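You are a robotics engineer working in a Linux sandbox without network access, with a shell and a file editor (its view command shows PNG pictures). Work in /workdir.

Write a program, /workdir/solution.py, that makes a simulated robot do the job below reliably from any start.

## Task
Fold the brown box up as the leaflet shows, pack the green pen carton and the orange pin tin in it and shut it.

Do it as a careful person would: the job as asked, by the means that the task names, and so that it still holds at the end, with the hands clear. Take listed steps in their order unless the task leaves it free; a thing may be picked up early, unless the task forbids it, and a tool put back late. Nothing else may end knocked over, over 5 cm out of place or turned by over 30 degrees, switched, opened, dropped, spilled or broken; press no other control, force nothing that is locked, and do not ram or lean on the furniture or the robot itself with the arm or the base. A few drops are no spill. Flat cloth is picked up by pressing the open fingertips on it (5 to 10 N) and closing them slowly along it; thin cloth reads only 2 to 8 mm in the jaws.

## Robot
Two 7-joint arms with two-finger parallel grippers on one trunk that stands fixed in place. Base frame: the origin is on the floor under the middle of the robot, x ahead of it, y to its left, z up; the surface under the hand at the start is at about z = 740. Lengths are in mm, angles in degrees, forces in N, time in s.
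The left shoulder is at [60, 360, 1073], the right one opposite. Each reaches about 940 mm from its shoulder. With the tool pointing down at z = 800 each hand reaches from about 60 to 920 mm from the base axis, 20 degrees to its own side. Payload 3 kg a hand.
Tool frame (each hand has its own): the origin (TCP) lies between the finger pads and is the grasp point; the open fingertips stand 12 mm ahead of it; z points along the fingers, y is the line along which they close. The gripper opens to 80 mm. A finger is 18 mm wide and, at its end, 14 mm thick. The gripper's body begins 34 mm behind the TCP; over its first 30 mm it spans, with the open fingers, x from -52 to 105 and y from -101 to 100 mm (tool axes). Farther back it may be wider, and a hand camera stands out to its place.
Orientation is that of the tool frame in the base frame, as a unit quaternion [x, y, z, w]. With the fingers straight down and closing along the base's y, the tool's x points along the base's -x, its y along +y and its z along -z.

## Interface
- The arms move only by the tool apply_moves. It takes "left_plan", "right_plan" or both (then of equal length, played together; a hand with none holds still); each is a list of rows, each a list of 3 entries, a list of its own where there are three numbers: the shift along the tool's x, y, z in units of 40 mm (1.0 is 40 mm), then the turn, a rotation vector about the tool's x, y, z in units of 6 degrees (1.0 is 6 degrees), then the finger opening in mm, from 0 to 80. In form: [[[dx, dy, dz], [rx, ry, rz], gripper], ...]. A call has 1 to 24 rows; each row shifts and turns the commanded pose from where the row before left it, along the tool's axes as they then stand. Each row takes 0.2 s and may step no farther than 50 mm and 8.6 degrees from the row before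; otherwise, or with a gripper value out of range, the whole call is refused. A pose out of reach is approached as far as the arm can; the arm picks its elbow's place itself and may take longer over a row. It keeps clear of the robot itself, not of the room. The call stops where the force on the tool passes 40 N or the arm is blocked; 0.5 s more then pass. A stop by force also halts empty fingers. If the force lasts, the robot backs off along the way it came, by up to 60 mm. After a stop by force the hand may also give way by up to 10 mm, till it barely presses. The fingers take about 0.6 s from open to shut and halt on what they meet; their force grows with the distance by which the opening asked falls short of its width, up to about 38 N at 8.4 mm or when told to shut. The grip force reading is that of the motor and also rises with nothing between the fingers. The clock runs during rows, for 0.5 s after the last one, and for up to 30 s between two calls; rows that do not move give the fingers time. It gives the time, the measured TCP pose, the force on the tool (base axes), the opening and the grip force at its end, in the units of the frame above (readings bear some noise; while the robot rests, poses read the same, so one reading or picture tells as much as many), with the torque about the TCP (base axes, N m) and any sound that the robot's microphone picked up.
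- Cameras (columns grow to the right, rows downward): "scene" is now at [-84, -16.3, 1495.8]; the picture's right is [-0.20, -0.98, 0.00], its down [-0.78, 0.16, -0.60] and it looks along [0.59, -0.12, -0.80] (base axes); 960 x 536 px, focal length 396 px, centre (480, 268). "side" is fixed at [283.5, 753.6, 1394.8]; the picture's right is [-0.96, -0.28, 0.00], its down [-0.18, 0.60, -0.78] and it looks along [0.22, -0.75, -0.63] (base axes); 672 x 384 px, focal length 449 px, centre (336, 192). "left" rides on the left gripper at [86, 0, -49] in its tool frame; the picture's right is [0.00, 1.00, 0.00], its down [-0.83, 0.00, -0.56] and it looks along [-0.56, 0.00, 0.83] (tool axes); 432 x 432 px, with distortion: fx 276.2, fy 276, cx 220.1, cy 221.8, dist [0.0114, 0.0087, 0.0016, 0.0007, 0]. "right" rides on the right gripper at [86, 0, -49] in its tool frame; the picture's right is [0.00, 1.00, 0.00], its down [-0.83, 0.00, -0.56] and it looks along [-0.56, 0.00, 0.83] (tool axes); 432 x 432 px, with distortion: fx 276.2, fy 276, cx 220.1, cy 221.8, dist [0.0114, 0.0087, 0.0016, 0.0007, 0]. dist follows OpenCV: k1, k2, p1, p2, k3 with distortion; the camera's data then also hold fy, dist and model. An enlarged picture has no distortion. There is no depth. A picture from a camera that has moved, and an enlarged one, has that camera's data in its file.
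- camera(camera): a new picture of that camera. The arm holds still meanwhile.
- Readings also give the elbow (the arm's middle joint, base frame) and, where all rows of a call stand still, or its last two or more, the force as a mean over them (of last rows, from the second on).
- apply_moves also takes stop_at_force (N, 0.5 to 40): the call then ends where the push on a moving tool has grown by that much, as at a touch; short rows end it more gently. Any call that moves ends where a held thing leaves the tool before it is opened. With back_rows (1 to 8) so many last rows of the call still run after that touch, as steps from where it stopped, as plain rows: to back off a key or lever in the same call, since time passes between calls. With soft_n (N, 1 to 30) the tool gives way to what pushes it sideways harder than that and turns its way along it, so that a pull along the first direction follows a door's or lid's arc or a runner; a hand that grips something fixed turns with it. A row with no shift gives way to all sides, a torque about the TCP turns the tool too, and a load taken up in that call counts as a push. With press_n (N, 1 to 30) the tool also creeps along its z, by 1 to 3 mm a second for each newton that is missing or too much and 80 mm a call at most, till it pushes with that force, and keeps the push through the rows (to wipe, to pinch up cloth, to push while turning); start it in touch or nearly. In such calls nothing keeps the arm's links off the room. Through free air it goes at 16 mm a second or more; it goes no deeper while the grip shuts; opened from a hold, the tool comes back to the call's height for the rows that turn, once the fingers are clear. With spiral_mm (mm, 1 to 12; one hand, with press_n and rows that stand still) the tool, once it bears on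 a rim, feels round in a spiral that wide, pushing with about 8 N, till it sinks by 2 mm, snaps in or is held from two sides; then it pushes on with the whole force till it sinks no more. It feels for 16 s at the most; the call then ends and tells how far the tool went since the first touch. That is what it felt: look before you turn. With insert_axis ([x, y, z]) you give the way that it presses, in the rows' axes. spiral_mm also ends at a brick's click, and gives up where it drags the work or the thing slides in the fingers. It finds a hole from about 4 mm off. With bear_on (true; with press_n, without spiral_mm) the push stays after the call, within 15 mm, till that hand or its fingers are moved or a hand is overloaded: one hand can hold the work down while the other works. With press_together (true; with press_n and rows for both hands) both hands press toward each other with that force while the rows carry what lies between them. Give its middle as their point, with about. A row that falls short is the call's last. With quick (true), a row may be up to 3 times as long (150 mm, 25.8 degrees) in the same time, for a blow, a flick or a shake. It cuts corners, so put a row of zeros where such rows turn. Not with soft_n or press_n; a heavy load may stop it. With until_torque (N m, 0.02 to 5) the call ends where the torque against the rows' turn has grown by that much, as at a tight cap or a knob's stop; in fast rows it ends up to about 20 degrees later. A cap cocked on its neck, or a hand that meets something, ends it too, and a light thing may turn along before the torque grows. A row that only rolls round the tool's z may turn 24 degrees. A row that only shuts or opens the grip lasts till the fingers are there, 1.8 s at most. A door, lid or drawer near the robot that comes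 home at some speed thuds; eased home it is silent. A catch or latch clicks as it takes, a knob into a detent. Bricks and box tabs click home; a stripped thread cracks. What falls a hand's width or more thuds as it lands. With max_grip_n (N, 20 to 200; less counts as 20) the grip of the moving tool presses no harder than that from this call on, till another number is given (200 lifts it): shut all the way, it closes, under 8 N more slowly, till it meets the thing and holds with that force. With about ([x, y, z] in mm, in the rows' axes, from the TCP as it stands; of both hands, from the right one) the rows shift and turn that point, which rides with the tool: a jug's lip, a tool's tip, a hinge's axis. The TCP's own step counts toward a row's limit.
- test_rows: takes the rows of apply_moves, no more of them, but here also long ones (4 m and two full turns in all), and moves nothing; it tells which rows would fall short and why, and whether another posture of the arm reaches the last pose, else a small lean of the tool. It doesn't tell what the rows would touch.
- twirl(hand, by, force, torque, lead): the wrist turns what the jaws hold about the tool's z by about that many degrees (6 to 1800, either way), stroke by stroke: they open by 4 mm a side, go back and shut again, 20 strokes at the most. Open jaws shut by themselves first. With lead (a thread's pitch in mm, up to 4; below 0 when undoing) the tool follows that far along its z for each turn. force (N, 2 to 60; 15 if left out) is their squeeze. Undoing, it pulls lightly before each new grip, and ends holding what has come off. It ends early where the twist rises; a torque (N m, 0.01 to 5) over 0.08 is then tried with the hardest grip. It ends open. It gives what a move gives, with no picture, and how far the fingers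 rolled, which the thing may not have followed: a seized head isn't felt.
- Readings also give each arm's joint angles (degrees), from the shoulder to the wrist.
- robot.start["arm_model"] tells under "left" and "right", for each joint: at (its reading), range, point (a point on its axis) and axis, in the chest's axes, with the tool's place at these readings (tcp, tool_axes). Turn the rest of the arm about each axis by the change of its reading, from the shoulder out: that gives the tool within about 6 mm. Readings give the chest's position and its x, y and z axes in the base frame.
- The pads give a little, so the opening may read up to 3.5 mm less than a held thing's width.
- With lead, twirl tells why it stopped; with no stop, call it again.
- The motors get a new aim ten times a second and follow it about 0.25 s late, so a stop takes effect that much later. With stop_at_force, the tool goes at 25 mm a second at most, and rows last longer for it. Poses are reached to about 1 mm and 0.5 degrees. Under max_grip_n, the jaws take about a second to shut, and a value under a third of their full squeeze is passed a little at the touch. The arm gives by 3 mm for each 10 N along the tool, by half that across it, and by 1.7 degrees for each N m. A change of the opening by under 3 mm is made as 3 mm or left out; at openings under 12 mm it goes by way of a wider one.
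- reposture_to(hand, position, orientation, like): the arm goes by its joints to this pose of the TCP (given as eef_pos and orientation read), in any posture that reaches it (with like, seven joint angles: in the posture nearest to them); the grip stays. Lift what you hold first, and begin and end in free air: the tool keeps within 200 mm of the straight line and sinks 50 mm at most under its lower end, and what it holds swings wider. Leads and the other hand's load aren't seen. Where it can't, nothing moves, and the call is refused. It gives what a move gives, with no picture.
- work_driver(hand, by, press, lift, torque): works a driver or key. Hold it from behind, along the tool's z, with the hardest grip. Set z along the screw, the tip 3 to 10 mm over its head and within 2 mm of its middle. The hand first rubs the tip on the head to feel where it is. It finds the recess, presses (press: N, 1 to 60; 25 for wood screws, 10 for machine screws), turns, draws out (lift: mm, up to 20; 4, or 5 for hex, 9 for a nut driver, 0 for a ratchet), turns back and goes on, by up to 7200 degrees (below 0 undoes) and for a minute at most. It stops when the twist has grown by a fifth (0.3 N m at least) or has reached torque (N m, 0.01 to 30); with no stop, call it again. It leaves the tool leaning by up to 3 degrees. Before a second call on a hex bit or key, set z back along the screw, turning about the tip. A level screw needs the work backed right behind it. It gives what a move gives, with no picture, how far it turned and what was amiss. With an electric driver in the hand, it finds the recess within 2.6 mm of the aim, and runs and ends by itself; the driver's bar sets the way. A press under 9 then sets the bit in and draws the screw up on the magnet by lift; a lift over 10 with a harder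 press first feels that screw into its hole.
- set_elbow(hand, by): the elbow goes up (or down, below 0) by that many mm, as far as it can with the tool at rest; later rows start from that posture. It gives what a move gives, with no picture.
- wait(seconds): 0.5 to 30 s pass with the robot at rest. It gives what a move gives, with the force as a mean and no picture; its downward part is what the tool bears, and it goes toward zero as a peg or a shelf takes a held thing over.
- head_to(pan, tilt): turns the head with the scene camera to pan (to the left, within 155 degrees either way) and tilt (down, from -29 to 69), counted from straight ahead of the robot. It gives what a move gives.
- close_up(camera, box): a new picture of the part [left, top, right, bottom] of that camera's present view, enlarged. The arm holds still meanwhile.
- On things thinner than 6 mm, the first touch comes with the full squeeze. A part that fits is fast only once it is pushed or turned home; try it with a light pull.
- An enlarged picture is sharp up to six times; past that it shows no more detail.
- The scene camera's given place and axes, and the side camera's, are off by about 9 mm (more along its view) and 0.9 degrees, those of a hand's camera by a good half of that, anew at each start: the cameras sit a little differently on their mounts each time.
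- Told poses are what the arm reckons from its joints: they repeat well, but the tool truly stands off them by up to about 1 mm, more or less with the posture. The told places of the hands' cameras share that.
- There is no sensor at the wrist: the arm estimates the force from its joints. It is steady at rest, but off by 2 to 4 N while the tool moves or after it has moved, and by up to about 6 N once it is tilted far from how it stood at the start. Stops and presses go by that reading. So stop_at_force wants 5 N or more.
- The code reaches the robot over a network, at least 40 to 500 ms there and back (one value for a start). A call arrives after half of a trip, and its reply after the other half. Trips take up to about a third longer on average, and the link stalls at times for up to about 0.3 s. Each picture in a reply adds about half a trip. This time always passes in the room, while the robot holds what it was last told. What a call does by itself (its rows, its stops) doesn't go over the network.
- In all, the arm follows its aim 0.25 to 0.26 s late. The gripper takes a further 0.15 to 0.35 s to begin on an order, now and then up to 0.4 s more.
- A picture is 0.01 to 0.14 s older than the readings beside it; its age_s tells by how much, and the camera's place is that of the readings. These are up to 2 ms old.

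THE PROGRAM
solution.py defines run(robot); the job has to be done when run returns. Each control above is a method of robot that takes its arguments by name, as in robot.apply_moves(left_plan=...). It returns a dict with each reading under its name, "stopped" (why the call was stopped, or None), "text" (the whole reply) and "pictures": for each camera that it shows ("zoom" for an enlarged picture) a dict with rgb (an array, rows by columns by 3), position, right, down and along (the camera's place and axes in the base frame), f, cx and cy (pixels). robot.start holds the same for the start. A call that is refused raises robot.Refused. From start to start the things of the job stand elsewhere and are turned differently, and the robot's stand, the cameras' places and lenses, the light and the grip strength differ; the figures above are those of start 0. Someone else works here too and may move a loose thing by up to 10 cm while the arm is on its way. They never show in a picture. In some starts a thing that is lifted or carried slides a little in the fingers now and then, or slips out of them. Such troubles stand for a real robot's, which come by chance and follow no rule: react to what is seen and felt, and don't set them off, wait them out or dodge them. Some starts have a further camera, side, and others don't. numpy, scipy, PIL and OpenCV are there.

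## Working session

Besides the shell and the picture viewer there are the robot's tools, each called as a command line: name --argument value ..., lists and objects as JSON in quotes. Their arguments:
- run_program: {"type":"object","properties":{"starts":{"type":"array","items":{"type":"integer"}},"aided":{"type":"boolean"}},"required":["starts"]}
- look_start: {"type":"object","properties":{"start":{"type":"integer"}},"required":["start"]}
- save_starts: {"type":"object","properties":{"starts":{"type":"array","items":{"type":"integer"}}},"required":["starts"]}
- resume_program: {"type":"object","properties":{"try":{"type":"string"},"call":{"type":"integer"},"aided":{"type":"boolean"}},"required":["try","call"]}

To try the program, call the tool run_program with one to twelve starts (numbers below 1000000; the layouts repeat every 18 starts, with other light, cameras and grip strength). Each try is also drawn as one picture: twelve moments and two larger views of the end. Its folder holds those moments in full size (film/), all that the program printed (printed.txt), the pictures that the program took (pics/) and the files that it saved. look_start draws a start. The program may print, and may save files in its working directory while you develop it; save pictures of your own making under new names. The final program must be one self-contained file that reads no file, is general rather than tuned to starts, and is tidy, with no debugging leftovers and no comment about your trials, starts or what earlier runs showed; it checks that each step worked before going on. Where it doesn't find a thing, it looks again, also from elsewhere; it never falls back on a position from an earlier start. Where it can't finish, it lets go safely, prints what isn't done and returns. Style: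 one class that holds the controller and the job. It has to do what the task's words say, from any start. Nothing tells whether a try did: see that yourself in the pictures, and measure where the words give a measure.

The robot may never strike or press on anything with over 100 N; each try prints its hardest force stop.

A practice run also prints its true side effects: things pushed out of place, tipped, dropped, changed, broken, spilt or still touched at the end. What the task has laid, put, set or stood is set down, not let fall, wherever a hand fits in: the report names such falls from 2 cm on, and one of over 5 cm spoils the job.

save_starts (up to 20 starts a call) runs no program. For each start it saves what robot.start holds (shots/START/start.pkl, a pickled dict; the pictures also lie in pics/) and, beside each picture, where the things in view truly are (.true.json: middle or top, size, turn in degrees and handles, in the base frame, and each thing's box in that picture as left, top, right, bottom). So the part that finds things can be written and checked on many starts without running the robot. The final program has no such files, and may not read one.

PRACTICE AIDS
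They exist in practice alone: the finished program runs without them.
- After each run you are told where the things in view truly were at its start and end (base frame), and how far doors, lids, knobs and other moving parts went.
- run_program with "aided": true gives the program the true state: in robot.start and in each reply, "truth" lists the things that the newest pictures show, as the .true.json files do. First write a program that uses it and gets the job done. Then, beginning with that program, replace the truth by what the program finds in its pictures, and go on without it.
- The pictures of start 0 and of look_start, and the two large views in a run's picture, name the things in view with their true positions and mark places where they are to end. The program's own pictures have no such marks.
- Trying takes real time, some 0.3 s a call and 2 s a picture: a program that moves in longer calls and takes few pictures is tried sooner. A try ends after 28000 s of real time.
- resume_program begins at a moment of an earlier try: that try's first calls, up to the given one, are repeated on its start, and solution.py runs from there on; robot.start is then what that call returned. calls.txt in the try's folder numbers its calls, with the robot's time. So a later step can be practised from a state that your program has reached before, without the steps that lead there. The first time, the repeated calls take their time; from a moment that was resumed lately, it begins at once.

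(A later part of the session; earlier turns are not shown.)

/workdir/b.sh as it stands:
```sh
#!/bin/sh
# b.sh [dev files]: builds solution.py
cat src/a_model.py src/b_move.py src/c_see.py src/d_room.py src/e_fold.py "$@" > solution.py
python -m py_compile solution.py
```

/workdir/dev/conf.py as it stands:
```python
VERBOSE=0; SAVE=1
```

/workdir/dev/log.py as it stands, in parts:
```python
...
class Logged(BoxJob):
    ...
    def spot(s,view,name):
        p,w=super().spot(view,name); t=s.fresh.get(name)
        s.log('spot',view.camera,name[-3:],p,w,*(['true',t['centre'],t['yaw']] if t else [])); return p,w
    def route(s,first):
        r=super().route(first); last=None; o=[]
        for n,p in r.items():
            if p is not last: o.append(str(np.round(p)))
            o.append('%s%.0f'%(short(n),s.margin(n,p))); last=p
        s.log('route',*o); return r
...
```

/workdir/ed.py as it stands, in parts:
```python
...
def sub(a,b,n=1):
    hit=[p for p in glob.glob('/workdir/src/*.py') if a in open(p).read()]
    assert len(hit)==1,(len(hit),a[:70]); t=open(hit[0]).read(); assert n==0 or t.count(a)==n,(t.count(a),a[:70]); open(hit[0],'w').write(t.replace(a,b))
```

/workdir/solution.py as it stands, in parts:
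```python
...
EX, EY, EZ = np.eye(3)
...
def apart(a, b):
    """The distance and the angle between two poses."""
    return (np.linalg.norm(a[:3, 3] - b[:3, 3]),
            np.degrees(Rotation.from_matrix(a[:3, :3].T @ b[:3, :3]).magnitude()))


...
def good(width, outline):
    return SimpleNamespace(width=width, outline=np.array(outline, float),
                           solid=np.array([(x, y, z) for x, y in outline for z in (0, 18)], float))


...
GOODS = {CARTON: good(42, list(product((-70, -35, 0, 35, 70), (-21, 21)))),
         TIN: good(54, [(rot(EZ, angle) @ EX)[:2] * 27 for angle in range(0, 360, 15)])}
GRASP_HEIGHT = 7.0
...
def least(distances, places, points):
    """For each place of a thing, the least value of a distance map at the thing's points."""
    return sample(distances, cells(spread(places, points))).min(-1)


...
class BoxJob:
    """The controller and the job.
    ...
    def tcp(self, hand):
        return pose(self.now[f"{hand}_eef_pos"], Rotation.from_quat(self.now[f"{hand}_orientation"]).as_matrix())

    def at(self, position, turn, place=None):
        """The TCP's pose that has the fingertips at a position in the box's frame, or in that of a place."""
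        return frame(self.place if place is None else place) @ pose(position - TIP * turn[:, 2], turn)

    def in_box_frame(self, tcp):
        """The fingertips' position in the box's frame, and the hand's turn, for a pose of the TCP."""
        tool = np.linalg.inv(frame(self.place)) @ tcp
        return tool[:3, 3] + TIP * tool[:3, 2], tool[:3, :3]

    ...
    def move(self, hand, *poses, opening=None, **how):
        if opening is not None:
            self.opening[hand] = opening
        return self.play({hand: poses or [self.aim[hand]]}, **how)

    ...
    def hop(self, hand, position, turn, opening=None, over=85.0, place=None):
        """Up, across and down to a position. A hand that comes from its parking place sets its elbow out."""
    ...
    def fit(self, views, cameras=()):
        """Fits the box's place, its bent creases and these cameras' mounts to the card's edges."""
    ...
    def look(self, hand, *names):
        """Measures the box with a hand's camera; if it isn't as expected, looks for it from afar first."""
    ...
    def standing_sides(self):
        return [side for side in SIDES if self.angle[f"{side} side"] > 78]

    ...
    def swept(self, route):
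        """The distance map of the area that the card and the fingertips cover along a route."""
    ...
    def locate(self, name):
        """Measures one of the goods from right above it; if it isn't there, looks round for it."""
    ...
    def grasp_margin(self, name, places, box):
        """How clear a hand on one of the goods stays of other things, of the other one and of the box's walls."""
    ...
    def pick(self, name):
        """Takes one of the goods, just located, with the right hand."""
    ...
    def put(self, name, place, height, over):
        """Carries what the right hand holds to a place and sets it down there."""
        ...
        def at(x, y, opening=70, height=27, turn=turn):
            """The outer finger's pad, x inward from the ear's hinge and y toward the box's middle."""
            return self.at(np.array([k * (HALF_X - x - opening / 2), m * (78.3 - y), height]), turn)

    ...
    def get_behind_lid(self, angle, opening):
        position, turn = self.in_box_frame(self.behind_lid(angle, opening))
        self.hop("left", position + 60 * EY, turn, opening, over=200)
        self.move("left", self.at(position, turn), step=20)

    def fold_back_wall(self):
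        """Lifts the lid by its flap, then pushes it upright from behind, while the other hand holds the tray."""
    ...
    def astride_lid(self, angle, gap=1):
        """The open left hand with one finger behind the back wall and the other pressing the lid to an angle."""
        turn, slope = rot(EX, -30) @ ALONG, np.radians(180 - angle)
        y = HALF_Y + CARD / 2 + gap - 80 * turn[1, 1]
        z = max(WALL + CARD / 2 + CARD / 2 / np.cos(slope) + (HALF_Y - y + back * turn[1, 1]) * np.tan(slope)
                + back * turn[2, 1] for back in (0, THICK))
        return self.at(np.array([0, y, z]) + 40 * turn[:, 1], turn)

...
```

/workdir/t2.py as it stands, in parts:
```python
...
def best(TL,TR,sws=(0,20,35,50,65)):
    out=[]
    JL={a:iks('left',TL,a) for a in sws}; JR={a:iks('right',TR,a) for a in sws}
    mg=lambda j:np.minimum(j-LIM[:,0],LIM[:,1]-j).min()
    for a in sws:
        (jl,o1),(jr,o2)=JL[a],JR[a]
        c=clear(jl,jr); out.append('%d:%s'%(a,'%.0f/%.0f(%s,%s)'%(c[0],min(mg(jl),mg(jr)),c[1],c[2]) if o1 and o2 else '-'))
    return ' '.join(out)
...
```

```bash
cd /workdir; cat dev/log.py; cat sm.sh lg.sh vw.py ed.py; ls runs | tail -20
```

```text
import pickle, time, traceback, os
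np.set_printoptions(precision=1, suppress=True, linewidth=220)
RESUME = None
LAST = None
exec(open('/workdir/dev/conf.py').read())
def truth_pose(tr):
    b=tr['brown box']; pts=[((0,0),b['centre'][:2])]
    for n,p in {'back wall':(0,81.5),'front wall':(0,-81.5),'left side':(-91.5,0),'right side':(91.5,0),'lid':(0,136.6),'lid flap':(0,289.7)}.items():
        if n in tr and tr[n]['pivot'][2]<743 and abs(tr.get('back wall',{'now':0})['now'] if 'lid' in n else 0)<2: pts.append((p,tr[n]['pivot'][:2]))
    if len(pts)<3: return np.r_[b['centre'][:2],b['yaw']]
    A=np.array([p for p,_ in pts],float);B=np.array([p for _,p in pts],float);a=A-A.mean(0);c=B-B.mean(0)
    t=np.arctan2((a[:,0]*c[:,1]-a[:,1]*c[:,0]).sum(),(a*c).sum());R=rot(EZ,np.degrees(t))[:2,:2]
    return np.r_[B.mean(0)-R@A.mean(0),np.degrees(t)]
def short(n): return ''.join(w[0] for w in (n.split() if isinstance(n,str) else [n[0],'side',n[1]])).upper()
class Logged(BoxJob):
    def __init__(s,robot):
        super().__init__(robot); s.n=0; s.T={}; s.fresh={}; s.depth=0; s.f=open('log.txt','w',buffering=1); s.views=[]; s.first=0; s.npic=0
        if RESUME:
            d=pickle.load(open(RESUME,'rb')); s.__dict__.update(d)
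    def log(s,*a): print('%4d %6.1f'%(s.n,s.now.get('t',0)),'  '*s.depth+' '.join(map(str,a)),file=s.f)
    def call(s,control,**k):
        s.n+=1
        try: r=super().call(control,**k)
        except s.robot.Refused as e:
            s.n-=1; s.log('REFUSED',control,str(e)[:200]); raise
        if r.get('truth'):
            s.fresh={t['name'].replace('brown box ',''):t for t in r['truth']}; s.T.update(s.fresh)
        x=[l for l in r['text'].split('\n') if l and not l.startswith(('t:','left_','right_','chest','head ','left joints','right joints','stopped in row','stops so far'))]
        if control!='camera' and x: s.log('!',' | '.join(x)[:260])
        if r.get('stopped'): s.log('STOP',r['stopped'][:80],[np.round(r[h+'_contact_force']).tolist() for h in HANDS])
        if control=='reposture_to': s.log('posture',k['hand'],np.round(r[k['hand']+'_joint angles']))
        if control=='camera': s.views.append((s.n,k['camera'],r['pictures'][k['camera']],s.fresh,s.place.copy(),dict(s.angle)))
        return r
    def play(s,paths,**k):
        r=super().play(paths,**k)
        if s.fresh and 'brown box' in s.fresh:
            cur={n:t['now'] for n,t in s.fresh.items() if n in s.angle}; last=s.__dict__.setdefault('lastang',{})
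            ch={n:a for n,a in cur.items() if abs(a-last.get(n,0))>2.5}; last.update(ch); b=s.fresh['brown box']; bp=np.r_[b['centre'][:2],b['yaw'],b['tilt']]
            moved=np.abs(bp-s.__dict__.get('lastpos',bp*0)).max()>1.5
            if moved: s.lastpos=bp
            if ch or moved: s.log('~',' '.join('%s=%.0f'%(short(n),a) for n,a in sorted(ch.items())),bp if moved else '')
        for h in paths:
            d,a=apart(s.aim[h],s.tcp(h)); F=np.array(s.now[h+'_contact_force'])
            if d>3.5 or a>2.5 or np.linalg.norm(F)>8 or VERBOSE:
                s.log('.',h[0],'cmd',s.tip(h)[0],'off',s.tip(h,True)[0]-s.tip(h)[0],'a%.1f'%a,'F',np.round(rot(EZ,-s.place[2])@F),'o',s.now[h+'_opening'],'g%.0f'%s.now[h+'_gripper_force'],*(['j',np.round(s.now[h+'_joint angles'])] if d>3.5 and np.linalg.norm(F)<6 else []))
        return r
    def state(s):
        o='est %s '%s.place+' '.join('%s=%.0f'%(short(n),a) for n,a in s.angle.items() if abs(a)>.5)
        if 'brown box' in s.fresh:
            o+=' | err %s '%(s.place-truth_pose(s.fresh))+' '.join('%s=%.0f'%(short(n),t['now']) for n,t in s.fresh.items() if n in s.angle and (abs(t['now']-s.angle[n])>3))
        return o
    def match(s,view,names=()):
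        r=super().match(view,names); s.log('match',view.camera,r,s.state()); return r
    def spot(s,view,name):
        p,w=super().spot(view,name); t=s.fresh.get(name)
        s.log('spot',view.camera,name[-3:],p,w,*(['true',t['centre'],t['yaw']] if t else [])); return p,w
    def route(s,first):
        r=super().route(first); last=None; o=[]
        for n,p in r.items():
            if p is not last: o.append(str(np.round(p)))
            o.append('%s%.0f'%(short(n),s.margin(n,p))); last=p
        s.log('route',*o); return r
    def steps(s):
        out=[]
        for i,(w,f) in enumerate(super().steps()):
            def g(i=i,w=w,f=f):
                d={k:v for k,v in s.__dict__.items() if k not in('robot','now','f','views')}; d['first']=i; d['depth']=0
                if not os.path.exists(f'state{i}.pkl'): pickle.dump(d,open(f'state{i}.pkl','wb'))
                s.log(f'==== {i} {w}'); r=f(); s.log('=>',r,s.state()); return r
            out.append((w,g))
        return out[s.first:LAST]
def wrap(name):
    old=getattr(BoxJob,name)
    def new(s,*a,**k):
        s.log('>',name,*[x for x in a if isinstance(x,(str,int,float)) or (isinstance(x,(np.ndarray,list,tuple)) and np.ndim(x)==1)]); s.depth+=1
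        try: r=old(s,*a,**k)
        except InterruptedError as e: s.log('interrupted:',str(e)[:70]); raise
        finally: s.depth-=1
        if r is not None and name in('push_edge','touch','lift_front_wall'): s.log('  =',r)
        return r
    setattr(Logged,name,new)
for _n in 'withdraw hold push_edge lift fold fold_ear drag pick put put_aside lift_front_wall curl_front_wall roll_front_wall seat_front_wall pinch search'.split(): wrap(_n)
def run(robot):
    j=Logged(robot)
    try: j.run()
    except Exception: print(traceback.format_exc()[-1500:])
    j.log('mount',j.mount)
    if SAVE: pickle.dump(j.views,open('views.pkl','wb'))
    print('calls',j.n,'t',j.now.get('t'))
#!/bin/sh
# sm.sh run-prefix : troubles per try
for r in runs/$1_start*; do echo "--- ${r#runs/}"; grep "====\|STOP.*limit\|STOP.*block\|interrupted\|False\|withdraw\|REFUSED\|thud" $r/log.txt | sed -E 's/^ *([0-9]+) +[0-9.]+/\1/; s/ +/ /g; s/the force on the tool passed its limit/LIMIT/; s/stopped in //; s/ est .*//; s/ \(t.*//' | cut -c1-90 | awk '/====/{printf "[%s@%s] ", $3, $1; next} {printf "\n   %s ", $0}'; echo; done
#!/bin/sh
# lg.sh run from-pattern lines : compact log
awk -v p="$2" '$0~p{q=1} q' runs/$1/log.txt | grep -v "route\|posture\|\. l cmd.*o 79" | sed -E 's/ (LS|RS|LFE|RFE|LBE|RBE)=(8[3-9]|9[0-4])//g; s/^ *([0-9]+) +[0-9.]+/\1/; s/  +/ /g; s/the force on the tool passed its limit/LIMIT/; s/stopped in //' | cut -c1-${4:-135} | head -$3
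import pickle,cv2,numpy as np,sys
ims=[]
for spec in sys.argv[1:]:
    run,ns=spec.split(':'); V=pickle.load(open(f'runs/{run}/views.pkl','rb'))
    for n in map(int,ns.split(',')):
        v=min(V,key=lambda v:abs(v[0]-n)); im=v[2]['rgb'][...,::-1].copy(); im=cv2.resize(im,(im.shape[1]*360//im.shape[0],360),interpolation=cv2.INTER_AREA); cv2.putText(im,'%s:%d'%(run[4:],v[0]),(3,14),0,.5,(0,255,255)); ims.append(im)
rows=[[]]
for im in ims:
    if sum(i.shape[1] for i in rows[-1])+im.shape[1]>1450: rows.append([])
    rows[-1].append(im)
rows=[np.hstack(r) for r in rows]; W=max(r.shape[1] for r in rows)
cv2.imwrite('m0.png',np.vstack([np.pad(r,((0,0),(0,W-r.shape[1]),(0,0))) for r in rows]))
import glob
def sub(a,b,n=1):
    hit=[p for p in glob.glob('/workdir/src/*.py') if a in open(p).read()]
    assert len(hit)==1,(len(hit),a[:70]); t=open(hit[0]).read(); assert n==0 or t.count(a)==n,(t.count(a),a[:70]); open(hit[0],'w').write(t.replace(a,b))
061_start6
061_start8
062_start8
063_start17
064_start17
065_start17
066_start0
066_start10
066_start17
066_start3
066_start5
066_start8
067_start5
068_start8
069_start1
069_start10
069_start11
069_start4
069_start7
069_start9
```

```bash
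cd /workdir; ./lg.sh 069_start1 "==== 13" 90 170; echo; ./lg.sh 069_start7 "==== 2" 120 170
```

```text
357 ==== 13 shutting the lid
362 match left True est [ 490.7 -101.6 -0.8] FW=90 WT=90 IW=90 BW=17 L=13 LF=63 LLW=95 RLW=96 | err [-0.1 2. 0.1] L=4 BW=23
364 match right True est [ 490.8 -105.6 -1.2] FW=91 WT=90 IW=90 BW=17 L=12 LF=63 LLW=96 RLW=97 | err [ 0. -2. -0.3] L=4 BW=23
364 > hold right [ 0. -72.8 64.5] 60
367 . r cmd [ -0. -72.8 58.5] off [-0.1 0.1 4.8] a0.3 F [ 1. -1. 14.] o 60.3 g0
369 ~ LF=80 
371 ~ BW=89 L=12 LF=62 
372 ~ L=53 
374 ~ L=61 
374 . l cmd [-0. 49.4 63.8] off [ 0.4 -0.6 12.8] a1.0 F [-5. 3. 32.] o 77.1 g0
376 ~ LF=91 
376 . r cmd [ -0. -72.4 78.9] off [ 0.2 -2.9 -3.6] a0.5 F [ 3. -7. -9.] o 60.6 g1
377 ~ L=65 
377 . l cmd [-0. 49.4 53.6] off [ 2.8 0.4 13.8] a1.3 F [-3. 9. 31.] o 80.1 g1
377 . r cmd [ -0. -74.9 61.8] off [ 0.1 -2.3 -2.7] a0.4 F [ 2. -5. -8.] o 60.3 g0
378 ~ L=76 LF=50 
379 ~ L=86 LF=34 [ 491. -106. -1. 0.]
379 . l cmd [-0. 49.4 35.8] off [ 0.2 -1.2 5. ] a0.7 F [-3. 2. 13.] o 80.1 g1
381 ~ BW=85 L=67 LF=50 
382 ~ BW=52 L=51 
386 match right True est [ 491.4 -107.3 -1.8] FW=91 WT=90 IW=90 BW=55 L=45 LF=86 LLW=96 RLW=97 | err [ 0.1 -1.7 -0.8] LF=50 L=51
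386 => False est [ 491.4 -107.3 -1.8] FW=91 WT=90 IW=90 BW=55 L=45 LF=86 LLW=96 RLW=97 | err [ 0.1 -1.7 -0.8] LF=50 L=51
386 ==== 13 shutting the lid
391 match left True est [ 490.7 -105.1 -1.3] FW=91 WT=90 IW=90 BW=51 L=53 LF=86 LLW=96 RLW=97 | err [-0.7 0.5 -0.3] LF=50
393 match right True est [ 491.3 -107.5 -1.7] FW=91 WT=90 IW=90 BW=50 L=52 LF=86 LLW=96 RLW=97 | err [-0.1 -1.9 -0.7] LF=50
393 > hold right [ 0. -72.8 64.5] 60
396 . r cmd [ -0. -72.8 58.6] off [0.2 0.4 4.7] a0.2 F [-0. -2. 14.] o 60.0 g0
399 ~ BW=54 
400 STOP row 10 (left hand): LIMIT at 47 N (t [[0.0, 1.0, -1.0], [3.0, -0.0, -1.0]]
400 > withdraw
401 ~ BW=58 L=61 [ 496. -120. -4. 0.]
402 ~ 
406 ~ BW=52 L=52 
412 ==== 13 shutting the lid
416 match left True est [ 495.6 -119.5 -4.4] FW=91 WT=90 IW=90 BW=49 L=58 LF=86 LLW=97 RLW=97 | err [-0.5 0.8 -0.3] L=52 LF=52
420 match right True est [ 495.8 -122.2 -4.9] FW=91 WT=90 IW=90 BW=48 L=56 LF=86 LLW=97 RLW=97 | err [-0.1 -1.8 -0.8] LF=52 L=52
420 > hold right [ 0. -72.8 64.5] 60
423 . r cmd [ -0. -72.8 58.3] off [-0.6 -0.1 4.9] a0.3 F [ 1. 0. 15.] o 59.7 g0
427 STOP row 8 (left hand): LIMIT at 40 N (th [[-0.0, 4.0, 5.0], [2.0, -1.0, 4.0]]
427 > withdraw
428 ~ L=64 LF=58 [ 498. -125. -5. 0.]
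429 ~ LBE=101 RBE=100 
433 ~ L=51 
436 ~ 
436 . l cmd [-151.6 651.7 307.7] off [-1.3 -0.8 3.8] a0.3 F [ 0. -1. -1.] o 80.1 g0 j [-136. 62. 122. 144. -50. 84. -31.]
438 ==== 13 shutting the lid
439 ~ 
442 match left True est [ 497.3 -125.2 -4.7] FW=91 WT=90 IW=90 BW=51 L=53 LF=86 LLW=97 RLW=98 | err [-0.8 0.1 0. ] LF=58
446 match right True est [ 497.4 -127.6 -5.5] FW=91 WT=90 IW=90 BW=50 L=52 LF=86 LLW=97 RLW=97 | err [-0.6 -2.2 -0.7] LF=58
446 > hold right [ 0. -72.8 64.5] 60
449 . r cmd [ 0. -72.8 58.5] off [0.1 0.1 4.6] a0.2 F [ 2. 2. 16.] o 60.3 g0
453 STOP row 10 (left hand): LIMIT at 48 N (t [[-0.0, 4.0, 3.0], [2.0, 0.0, 4.0]]
453 > withdraw
454 ~ BW=55 L=64 [ 499. -132. -6. 0.]
455 ~ LBE=102 RBE=101 
459 ~ BW=51 L=51 
462 ~ 
462 . l cmd [-160.8 655.3 307.7] off [-2.3 -2.6 7.2] a0.8 F [ 0. -0. 0.] o 80.1 g0 j [-135. 64. 122. 144. -51. 86. -30.]
464 ==== 13 shutting the lid
465 ~ 
468 match left True est [ 498.2 -131.7 -6.4] FW=91 WT=90 IW=90 BW=51 L=53 LF=86 LLW=97 RLW=97 | err [-0.8 0.3 -0.1] LF=59
472 match right True est [ 498.9 -134. -6.8] FW=91 WT=90 IW=90 BW=50 L=52 LF=86 LLW=97 RLW=97 | err [-0.1 -2. -0.5] LF=59
472 > hold right [ 0. -72.8 64.5] 60
475 . r cmd [ -0. -72.8 58.5] off [-0.6 -0.2 4.7] a0.4 F [ 1. 0. 15.] o 59.7 g0
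479 STOP row 10 (left hand): LIMIT at 44 N (t [[-1.0, 3.0, 7.0], [2.0, -1.0, 4.0]]
479 > withdraw
480 ~ BW=54 L=64 [ 501. -138. -6. 0.]
481 ~ LBE=104 RBE=103 
485 ~ BW=51 L=51 
488 ~ 
488 . l cmd [-178.2 657.5 307.7] off [-0.5 -3.1 7.2] a0.5 F [ 1. 0. -1.] o 80.1 g0 j [-136. 62. 122. 144. -49. 84. -31.]
490 > withdraw
490 mount {'scene': array([ 2.3, -4.9, 24.5, 0. , 0.5, -1. ]), 'left': array([-0.7, 1.7, -4.1, 0.3, 0.7, 0.3]), 'right': array([-1.8, 0.3, -4.5, -0.8, 0.2, -0.1])}

25 ==== 2 folding one side up
25 > put_aside green pen carton
29 spot right ton [ 523.8 -151.2 129.1] True true [522.0, -152.0, 749.0] -51.0
29 > pick green pen carton
32 > put green pen carton [ 768. -132. 75.] 7.5
40 spot right ton [ 767.9 -131.1 75.4] True true [767.0, -132.0, 749.0] -105.0
40 > put_aside orange pin tin
42 spot right tin [553.1 -38.6 31.2] True true [551.0, -39.0, 749.0] 173.0
42 > pick orange pin tin
45 > put orange pin tin [756. -24. 60.] 7.5
53 spot right tin [757.3 -25.7 144.5] True true [755.0, -26.0, 749.0] -172.0
54 > hold left [78. 95. 3.] 80
59 . l cmd [78. 95. -3.4] off [0.4 1.1 6.4] a0.2 F [-2. 2. 14.] o 80.0 g0
61 match right True est [575.3 239.3 -0.3] | err [ 1.1 0.6 -0.3] 
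61 > lift right left side 0
61 > push_edge right [-146.7 0. 0. ] [-1. 0. 0.] 5.3
65 ~ [576. 239. 0. 0.]
65 . r cmd [-153.3 0. 0.7] off [-4.9 1.1 0.2] a0.3 F [-8. -1. 3.] o 0.0 g32
65 = (array([-153.2, 0. , 0.7]), np.float64(4.91041321923791))
66 ~ LS=42 [579. 239. 1. 0.]
66 . r cmd [-136.3 0. 41.1] off [-3.9 1. -0.6] a0.4 F [-7. -4. 1.] o 0.0 g32
67 ~ LS=17 
70 match right True est [579.2 239.5 0.3] LS=15 | err [ 1. 0.9 -0.2] 
70 > fold right left side 158 -55 0
72 ~ LBE=-19 LFE=-19 LS=144 
72 . r cmd [-66.5 -55. 19.1] off [-2.3 1.3 7. ] a0.3 F [-10. -5. 12.] o 0.0 g33
74 ~ LBE=-12 LFE=-12 
77 match right True est [580.9 238.9 0.9] LFE=-12 LBE=-11 | err [ 1.3 0.7 -0.2] 
77 => True est [580.9 238.9 0.9] LFE=-12 LBE=-11 | err [ 1.3 0.7 -0.2] 
77 ==== 3 folding the other side up
77 > put_aside orange pin tin
81 spot right tin [757.3 -25.4 41.7] True true [755.0, -26.0, 749.0] -172.0
83 spot right tin [757.1 -25.4 33.6] True true [755.0, -26.0, 749.0] -172.0
83 > drag [540. -20. 0.]
89 match left True est [579.2 238.8 1.1] LFE=-13 LBE=-12 | err [-0.1 0.6 0. ] 
89 > pinch left [-91.5 0. 30. ] 3.0
91 ~ [581. 238. 1. 0.]
93 ~ [544. -21. 1. 0.]
93 . l cmd [-135.8 -256.2 30. ] off [ 3.3 -2.4 0.9] a0.5 F [0. 0. 1.] o 2.6 g42 j [-13. 51. 56. 121. -65. 45. -4.]
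94 ~ 
94 . l cmd [-91.5 -0. 30. ] off [ 3.4 -2.3 0.9] a0.5 F [0. 0. 1.] o 39.6 g0 j [-13. 51. 56. 121. -65. 45. -4.]
97 match left True est [543.8 -20.4 0.6] LFE=-14 LBE=-12 | err [0. 1. 0.] 
97 > put_aside orange pin tin
102 spot right tin [757.4 -25.4 131.9] True true [755.0, -26.0, 749.0] -172.0
102 > pick orange pin tin
105 > put orange pin tin [ 708. -204. -15.] 7.5
108 STOP row 5 (right hand): the force on the tool changed by as much as was a [[1.0, 2.0, 1.0], [-1.0, -0.0, 1.0]]
113 spot right tin [ 718.7 -203.7 113.6] False true [709.0, -207.0, 758.0] 115.0
115 spot right tin [ 715. -204.7 20.1] False true [709.0, -207.0, 758.0] 115.0
117 spot right tin [ 715.5 -204.3 8.3] False true [709.0, -207.0, 758.0] 115.0
119 spot right tin [ 715.6 -204.5 -6.6] False true [709.0, -207.0, 758.0] 115.0
121 spot right tin [ 716.1 -203.8 -6.5] False true [709.0, -207.0, 758.0] 115.0
123 spot right tin [ 715.6 -204.4 179.1] False true [709.0, -207.0, 758.0] 115.0
125 spot right tin [ 715.7 -204.9 -5.5] False true [709.0, -207.0, 758.0] 115.0
127 spot right tin [ 715.3 -204.6 2.6] False true [709.0, -207.0, 758.0] 115.0
129 spot right tin [ 715.5 -204.6 9.4] False true [709.0, -207.0, 758.0] 115.0
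131 spot right tin [ 715.6 -204.4 5.1] False true [709.0, -207.0, 758.0] 115.0
133 spot right tin [ 715.4 -204.7 20. ] False true [709.0, -207.0, 758.0] 115.0
133 > withdraw
139 mount {'scene': array([-3.4, -1. , 13.3, 0.4, -0.4, -0.2]), 'left': array([-3.5, -0.4, -7.7, 0.3, 0.3, -0.2]), 'right': array([ 1.1, -1.3, 1.6, 0.2, -0.1, 0.6])}
```

```bash
cd /workdir; for r in runs/066_start* runs/069_start*; do echo "-- $r"; awk '/==== 1[123]/{q=1} q' $r/log.txt | grep "match" | sed -E 's/^ *([0-9]+) +[0-9.]+ +match ([a-z]+) ([A-Za-z]+).*err (\[[^]]*\]).*/\2\4/' | tr -s ' ' | head -5 | tr '\n' ' '; echo; done
```

```text
-- runs/066_start0
right[ 1.5 -0.7 -0. ] right[ 1.4 -0.9 -0.1] right[ 1.5 -0.6 0. ] right[ 1.8 -0.4 -0. ] right[ 2.1 -0.7 -0.2] 
-- runs/066_start10
right[0.8 1. 0.1] right[0.8 1.2 0. ] right[0.7 1. 0.1] right[0.6 1.2 0. ] right[1. 1.3 0.1] 
-- runs/066_start17
right[ 0.6 -0.3 -0.1] right[ 0.5 -0.1 -0.1] right[ 0.5 -0.3 -0.1] right[ 0.7 -0.1 -0. ] 
-- runs/066_start3
right[0.6 1.4 0.2] right[0.4 1.5 0.1] right[0.5 1.3 0.1] right[ 0.6 1.1 -0.1] 
-- runs/066_start5
right[0.2 0.6 0.1] right[0.2 0.8 0.3] right[0. 0.8 0.1] right[0.2 0.8 0.3] 
-- runs/066_start8
right[ 0.1 0.6 -0.2] right[-0.1 0.6 -0.1] right[ 0.3 0.8 -0.1] right[-0.2 0.4 0.1] 
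-- runs/069_start1
right[-0.4 -2. -0.7] right[-0.1 -2.1 -0.4] left[-0.1 2. 0.1] right[ 0. -2. -0.3] right[ 0.1 -1.7 -0.8] 
-- runs/069_start10
right[0.6 1.8 0.2] right[0.5 1.6 0.2] left[-0.5 -1. 0.1] right[0.8 1.4 0.1] right[ 0.7 1.5 -0. ] 
-- runs/069_start11
right[1.1 0.8 0.1] right[0.8 1. 0.2] left[ 0.9 -0. 0.2] right[0.9 0.9 0.1] right[0.9 0.9 0.3] 
-- runs/069_start4
right[ 0.6 -0.4 0. ] right[ 0.9 -0.2 -0. ] left[0.1 0.2 0.2] right[ 0.8 -0.4 -0. ] right[ 1. -0.4 0.2] 
-- runs/069_start7

-- runs/069_start9
right[ 1. 1.7 -0.1] right[1. 1.8 0. ] left[ 0.2 -0.4 0.2] right[1.6 1.8 0.2] right[1.1 2.1 0.1] 
```

```bash
cd /workdir; cp -r src /tmp/src_069; cat > /tmp/e.py <<'EOF'
from ed import sub
# goods
sub('''"""The place of one of the goods in a picture, or None, and whether its whole outline fits there."""''',
    '''"""The place of one of the goods in a picture, or None, and its outline's misfit there; under 1 is good."""''')
sub('''        return best[1], best[0] < 1
''','''        return best[::-1]
''')
sub('''        for stand in [None] * 4 + elsewhere + [None] * 3:
''','''        for tries, stand in enumerate([None] * 4 + elsewhere + [None] * 3):
''')
sub('''                place, whole = self.spot(view, name)
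''','''                place, misfit = self.spot(view, name)
''')
sub('''                    if whole and np.hypot(place[0] - x, place[1] - y) < 30:
''','''                    if misfit < 1 + tries / 4 and np.hypot(place[0] - x, place[1] - y) < 30:
''')
sub('''        area, outline = self.swept(route), GOODS[name].outline
        if least(area, self.locate(name), outline) >= 5:
            return True
''','''        """Sets one of the goods down clear of the box's route, unless it is clear or no place is better."""
        area, outline = self.swept(route), GOODS[name].outline
        gap = least(area, self.locate(name), outline)
''')
sub('''        room = np.min([least(area, places, outline) - 10, least(self.support, places, outline) - 10,
                       self.grasp_margin(name, places, route["lid"])], 0)
''','''        safety = np.minimum(least(self.support, places, outline) - 10, self.grasp_margin(name, places, route["lid"]))
        room = np.min([least(area, places, outline) - 10, safety, 6 * safety], 0)
''')
sub('''        if np.linalg.norm(place[:2] - self.goods[name][:2]) > 15:
            self.pick(name)
            self.put(name, place, GRASP_HEIGHT + 0.5, over=80 if self.standing_sides() else 36)
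''','''        if gap >= 5 or least(area, place, outline) < gap + 10:
            return True
        self.pick(name)
        self.put(name, place, GRASP_HEIGHT + 0.5, over=80 if self.standing_sides() else 36)
''')
# shutting
sub('''    def get_behind_lid(self, angle, opening):
        position, turn = self.in_box_frame(self.behind_lid(angle, opening))
        self.hop("left", position + 60 * EY, turn, opening, over=200)
        self.move("left", self.at(position, turn), step=20)
''','''    def come_from_behind(self, goal, opening, distance=60):
        position, turn = self.in_box_frame(goal)
        self.hop("left", position + distance * EY, turn, opening, over=200)
        self.move("left", goal, step=12)
''')
sub('''        self.get_behind_lid(20, 0)
''','''        self.come_from_behind(self.behind_lid(20, 0), 0)
''')
sub('''        first = int(np.clip(self.angle["back wall"] + 0.7 * self.angle["lid"] - 10, 20, 100))
        self.get_behind_lid(first, 80)
        self.move("left", *(self.behind_lid(angle, 80) for angle in range(first, 101, 5)), step=18)
        self.move("left", *(self.behind_lid(angle, 80) for angle in range(103, 143, 3)), self.astride_lid(143), step=10)
''','''        if self.lid_slope() < 60:
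            self.come_from_behind(self.behind_lid(20, 80), 80)
            self.move("left", *(self.behind_lid(angle, 80) for angle in range(25, 101, 5)), step=18)
            self.move("left", *(self.behind_lid(angle, 80) for angle in range(103, 143, 3)), self.astride_lid(143, 7),
                      step=10)
        else:
            self.come_from_behind(self.astride_lid(150, 7), 80, 230)
''')
sub('''        self.move("left", *(self.astride_lid(angle) for angle in (146, 150, 155, 159)), step=4)
''','''        self.move("left", self.astride_lid(150, 7), self.astride_lid(155, 7), self.astride_lid(159, 3), step=4)
        if apart(self.aim["left"], self.tcp("left"))[0] > 8:
            raise InterruptedError("the lid has caught")
''')
sub('''        self.look("left", "back wall", "lid")
        if self.angle["back wall"] + self.angle["lid"] < 15 and not self.fold_back_wall():
            return False
        self.look("right")
        if self.angle["back wall"] + self.angle["lid"] < 162:
''','''        view = self.look("left", "back wall", "lid")
        if self.lid_slope() < 15:
            self.fold_back_wall()
            return False
        self.fit([view, self.look("right")])
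        if self.lid_slope() < 162:
''')
sub('''        self.angle.update({"back wall": 89.0, "lid": 91.0, "lid flap": 86.0})
        view = self.look("right", "lid")
''','''        self.angle.update({"back wall": 89.0, "lid": 91.0, "lid flap": 86.0})
        view = self.look("right", "lid", "lid flap")
''')
sub('''self.angle["back wall"] > 80 and self.angle["back wall"] + self.angle["lid"] > 172''','''self.angle["back wall"] > 80 and self.lid_slope() > 172''')
sub('''    def behind_lid(self, angle, opening):
''','''    def lid_slope(self):
        return self.angle["back wall"] + self.angle["lid"]

    def behind_lid(self, angle, opening):
''')
EOF
PYTHONPATH=. python /tmp/e.py; ./b.sh dev/log.py; cat > t_tmp.py <<'EOF'
from solution import *
class R: start={'left_eef_pos':[0,0,0],'right_eef_pos':[0,0,0],'left_orientation':[0,1,0,0],'right_orientation':[0,1,0,0]}
j=BoxJob(R)
for a,g in ((143,7),(150,7),(155,7),(157,7),(159,7),(159,3),(159,1),(161,1),(163,1),(168,1),(180,1)):
    p,t=j.in_box_frame(j.astride_lid(a,g)); print(a,g,'front',p-40*t[:,1],'rear',p+40*t[:,1])
for a in (100,121,142):
    p,t=j.in_box_frame(j.behind_lid(a,80)); print(a,'front',p-40*t[:,1],'rear',p+40*t[:,1])
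EOF
python t_tmp.py
```

```text
143 7 front [  0.   20.7 106.5] rear [ 0.  90.  66.5]
150 7 front [ 0.  20.7 93.4] rear [ 0.  90.  53.4]
155 7 front [ 0.  20.7 86.6] rear [ 0.  90.  46.6]
157 7 front [ 0.  20.7 84. ] rear [ 0. 90. 44.]
159 7 front [ 0.  20.7 81.5] rear [ 0.  90.  41.5]
159 3 front [ 0.  16.7 83.1] rear [ 0.  86.  43.1]
159 1 front [ 0.  14.7 83.8] rear [ 0.  84.  43.8]
161 1 front [ 0.  14.7 81.2] rear [ 0.  84.  41.2]
163 1 front [ 0.  14.7 78.6] rear [ 0.  84.  38.6]
168 1 front [ 0.  14.7 72.3] rear [ 0.  84.  32.3]
180 1 front [ 0.  14.7 58.1] rear [ 0.  84.  18.1]
100 front [  0.   71.4 186.4] rear [  0.  140.7 146.4]
121 front [  0.   33.5 153. ] rear [  0.  102.8 113. ]
142 front [  0.   15.3 112.8] rear [ 0.  84.6 72.8]
```

```bash
cd /workdir; cat > /tmp/e.py <<'EOF'
from ed import sub
sub('''self.astride_lid(150, 7), self.astride_lid(155, 7), self.astride_lid(159, 3), step=4)''','''self.astride_lid(150, 7), self.astride_lid(155, 4), self.astride_lid(159), step=4)''')
sub('''view = self.look("right", "lid", "lid flap")''','''view = self.look("right", "lid")''')
EOF
PYTHONPATH=. python /tmp/e.py; echo "VERBOSE=0; SAVE=1; RESUME='/workdir/runs/069_start1/state13.pkl'" > dev/conf.py; ./b.sh dev/log.py
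```

```text
(no output)
```

resume_program --try "069_start1" --call 386 --aided true

```text
start 1: the program ran to its end; ended at 822 s after 27 calls; force stops 0; side effects: none; picture: runs/070_start1/film.png
truly, at the start (base frame, mm): brown box middle [479.0, 23.0, 741.0], turned 1.0 degrees; green pen carton middle [638.0, -214.0, 749.0], turned 41.0 degrees; brown box inside top [479.0, 25.0, 743.0], turned 1.0 degrees; orange pin tin middle [756.0, -207.0, 749.0], turned 170.0 degrees; box leaflet middle [852.0, 182.0, 873.0], turned -82.0 degrees; brown box right back ear middle [596.0, 133.0, 741.0], turned to 0.0 degrees (shut 90.0, open 0.0); brown box inner wall middle [483.0, -148.0, 741.0], turned to -0.0 degrees (shut 90.0, open 0.0); brown box right lid wing middle [583.0, 242.0, 741.0], turned to 0.0 degrees (shut 90.0, open 0.0); brown box right side middle [599.0, 25.0, 741.0], turned to -0.0 degrees (shut 90.0, open 0.0); brown box back wall middle [477.0, 132.0, 741.0], turned to -0.0 degrees (shut 90.0, open 0.0); brown box wall top middle [482.0, -117.0, 741.0], turned to -0.0 degrees (shut 90.0, open 0.0); brown box lid middle [475.0, 236.0, 741.0], turned to 0.0 degrees (shut 90.0, open 0.0); brown box right front ear middle [601.0, -82.0, 741.0], turned to -0.0 degrees (shut 90.0, open 0.0); brown box front wall middle [482.0, -86.0, 741.0], turned to -0.0 degrees (shut 90.0, open 0.0); brown box lid flap middle [473.0, 335.0, 741.0], turned to 0.0 degrees (shut 90.0, open 0.0); brown box left front ear middle [363.0, -87.0, 741.0], turned to -0.0 degrees (shut 90.0, open 0.0)
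truly, at the end (base frame, mm): brown box middle [492.0, -109.0, 741.0], turned -1.0 degrees; green pen carton middle [494.0, -129.0, 752.0], turned -2.0 degrees; brown box inside top [492.0, -107.0, 743.0], turned -1.0 degrees; orange pin tin middle [495.0, -74.0, 752.0], turned -147.0 degrees; thumb nut middle [680.0, 600.0, 747.0], turned 90.0 degrees; brown box wall top middle [490.0, -187.0, 796.0], turned to 92.0 degrees (shut 90.0, open 0.0)
truly, parts that move: brown box right back ear turns from 90 (shut) to 0 (open) degrees: 0 at the start, -29.6 to 162.3 on the way, 89.5 at the end; brown box inner wall turns from 90 (shut) to 0 (open) degrees: -0 at the start, -0 to 108.7 on the way, 87.2 at the end; brown box right lid wing turns from 90 (shut) to 0 (open) degrees: 0 at the start, 0 to 163.8 on the way, 95 at the end; brown box right side turns from 90 (shut) to 0 (open) degrees: -0 at the start, -0 to 147.4 on the way, 91 at the end; brown box back wall turns from 90 (shut) to 0 (open) degrees: -0 at the start, -0.7 to 90.5 on the way, 87.8 at the end; brown box wall top turns from 90 (shut) to 0 (open) degrees: -0 at the start, -0 to 98.4 on the way, 92 at the end; brown box lid turns from 90 (shut) to 0 (open) degrees: 0 at the start, -0.4 to 93.9 on the way, 93.9 at the end; brown box right front ear turns from 90 (shut) to 0 (open) degrees: -0 at the start, -29.7 to 153.9 on the way, 89.6 at the end
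The box is folded, packed and shut.
calls 384 t 822.0
```

```bash
cd /workdir; ./lg.sh 070_start1 "==== 13" 40 170; echo "VERBOSE=0; SAVE=1" > dev/conf.py; ./b.sh dev/log.py
```

```text
357 ==== 13 shutting the lid
358 ~ L=51 LF=50 [ 489. -105. -1. 0.]
359 ~ BW=51 
362 match left True est [ 488.9 -104.6 -1. ] FW=91 WT=90 IW=90 BW=51 L=53 LF=64 LLW=99 RLW=100 | err [-0.5 0.8 0. ] LF=50 RLW=96 LLW=93
364 match right True est [ 489.2 -107.4 -1.4] FW=91 WT=90 IW=90 BW=52 L=52 LF=64 LLW=97 RLW=99 | err [-0.2 -2. -0.4] LF=50 LLW=93
364 > hold right [ 0. -72.8 64.5] 60
365 ~ 
367 . r cmd [ -0. -72.8 58.5] off [0.3 1.4 4.8] a0.3 F [ 0. -1. 15.] o 60.0 g0
369 ~ BW=90 L=57 LF=8 [ 492. -111. -2. 0.]
370 ~ BW=87 L=62 LF=29 [ 491. -113. -2. 0.]
371 ~ L=72 
372 ~ LF=34 
373 ~ L=61 LF=108 
373 . r cmd [ 0. -72.4 78.9] off [ 0.7 -0.2 -2.6] a0.6 F [ 2. -4. -8.] o 60.3 g1
374 ~ LLW=92 L=80 [ 492. -108. -1. 0.]
375 ~ LF=93 
376 ~ L=94 LF=86 
383 match right True est [ 491.4 -111.3 -1.7] FW=91 WT=90 IW=90 BW=89 L=95 LF=86 LLW=95 RLW=96 | err [-0.2 -2.3 -0.6] LLW=92
383 => True est [ 491.4 -111.3 -1.7] FW=91 WT=90 IW=90 BW=89 L=95 LF=86 LLW=95 RLW=96 | err [-0.2 -2.3 -0.6] LLW=92
384 mount {'scene': array([ 2.3, -4.9, 24.5, 0. , 0.5, -1. ]), 'left': array([-0.7, 1.7, -4.1, 0.3, 0.7, 0.3]), 'right': array([-1.8, 0.3, -4.5, -0.8, 0.2, -0.1])}
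```

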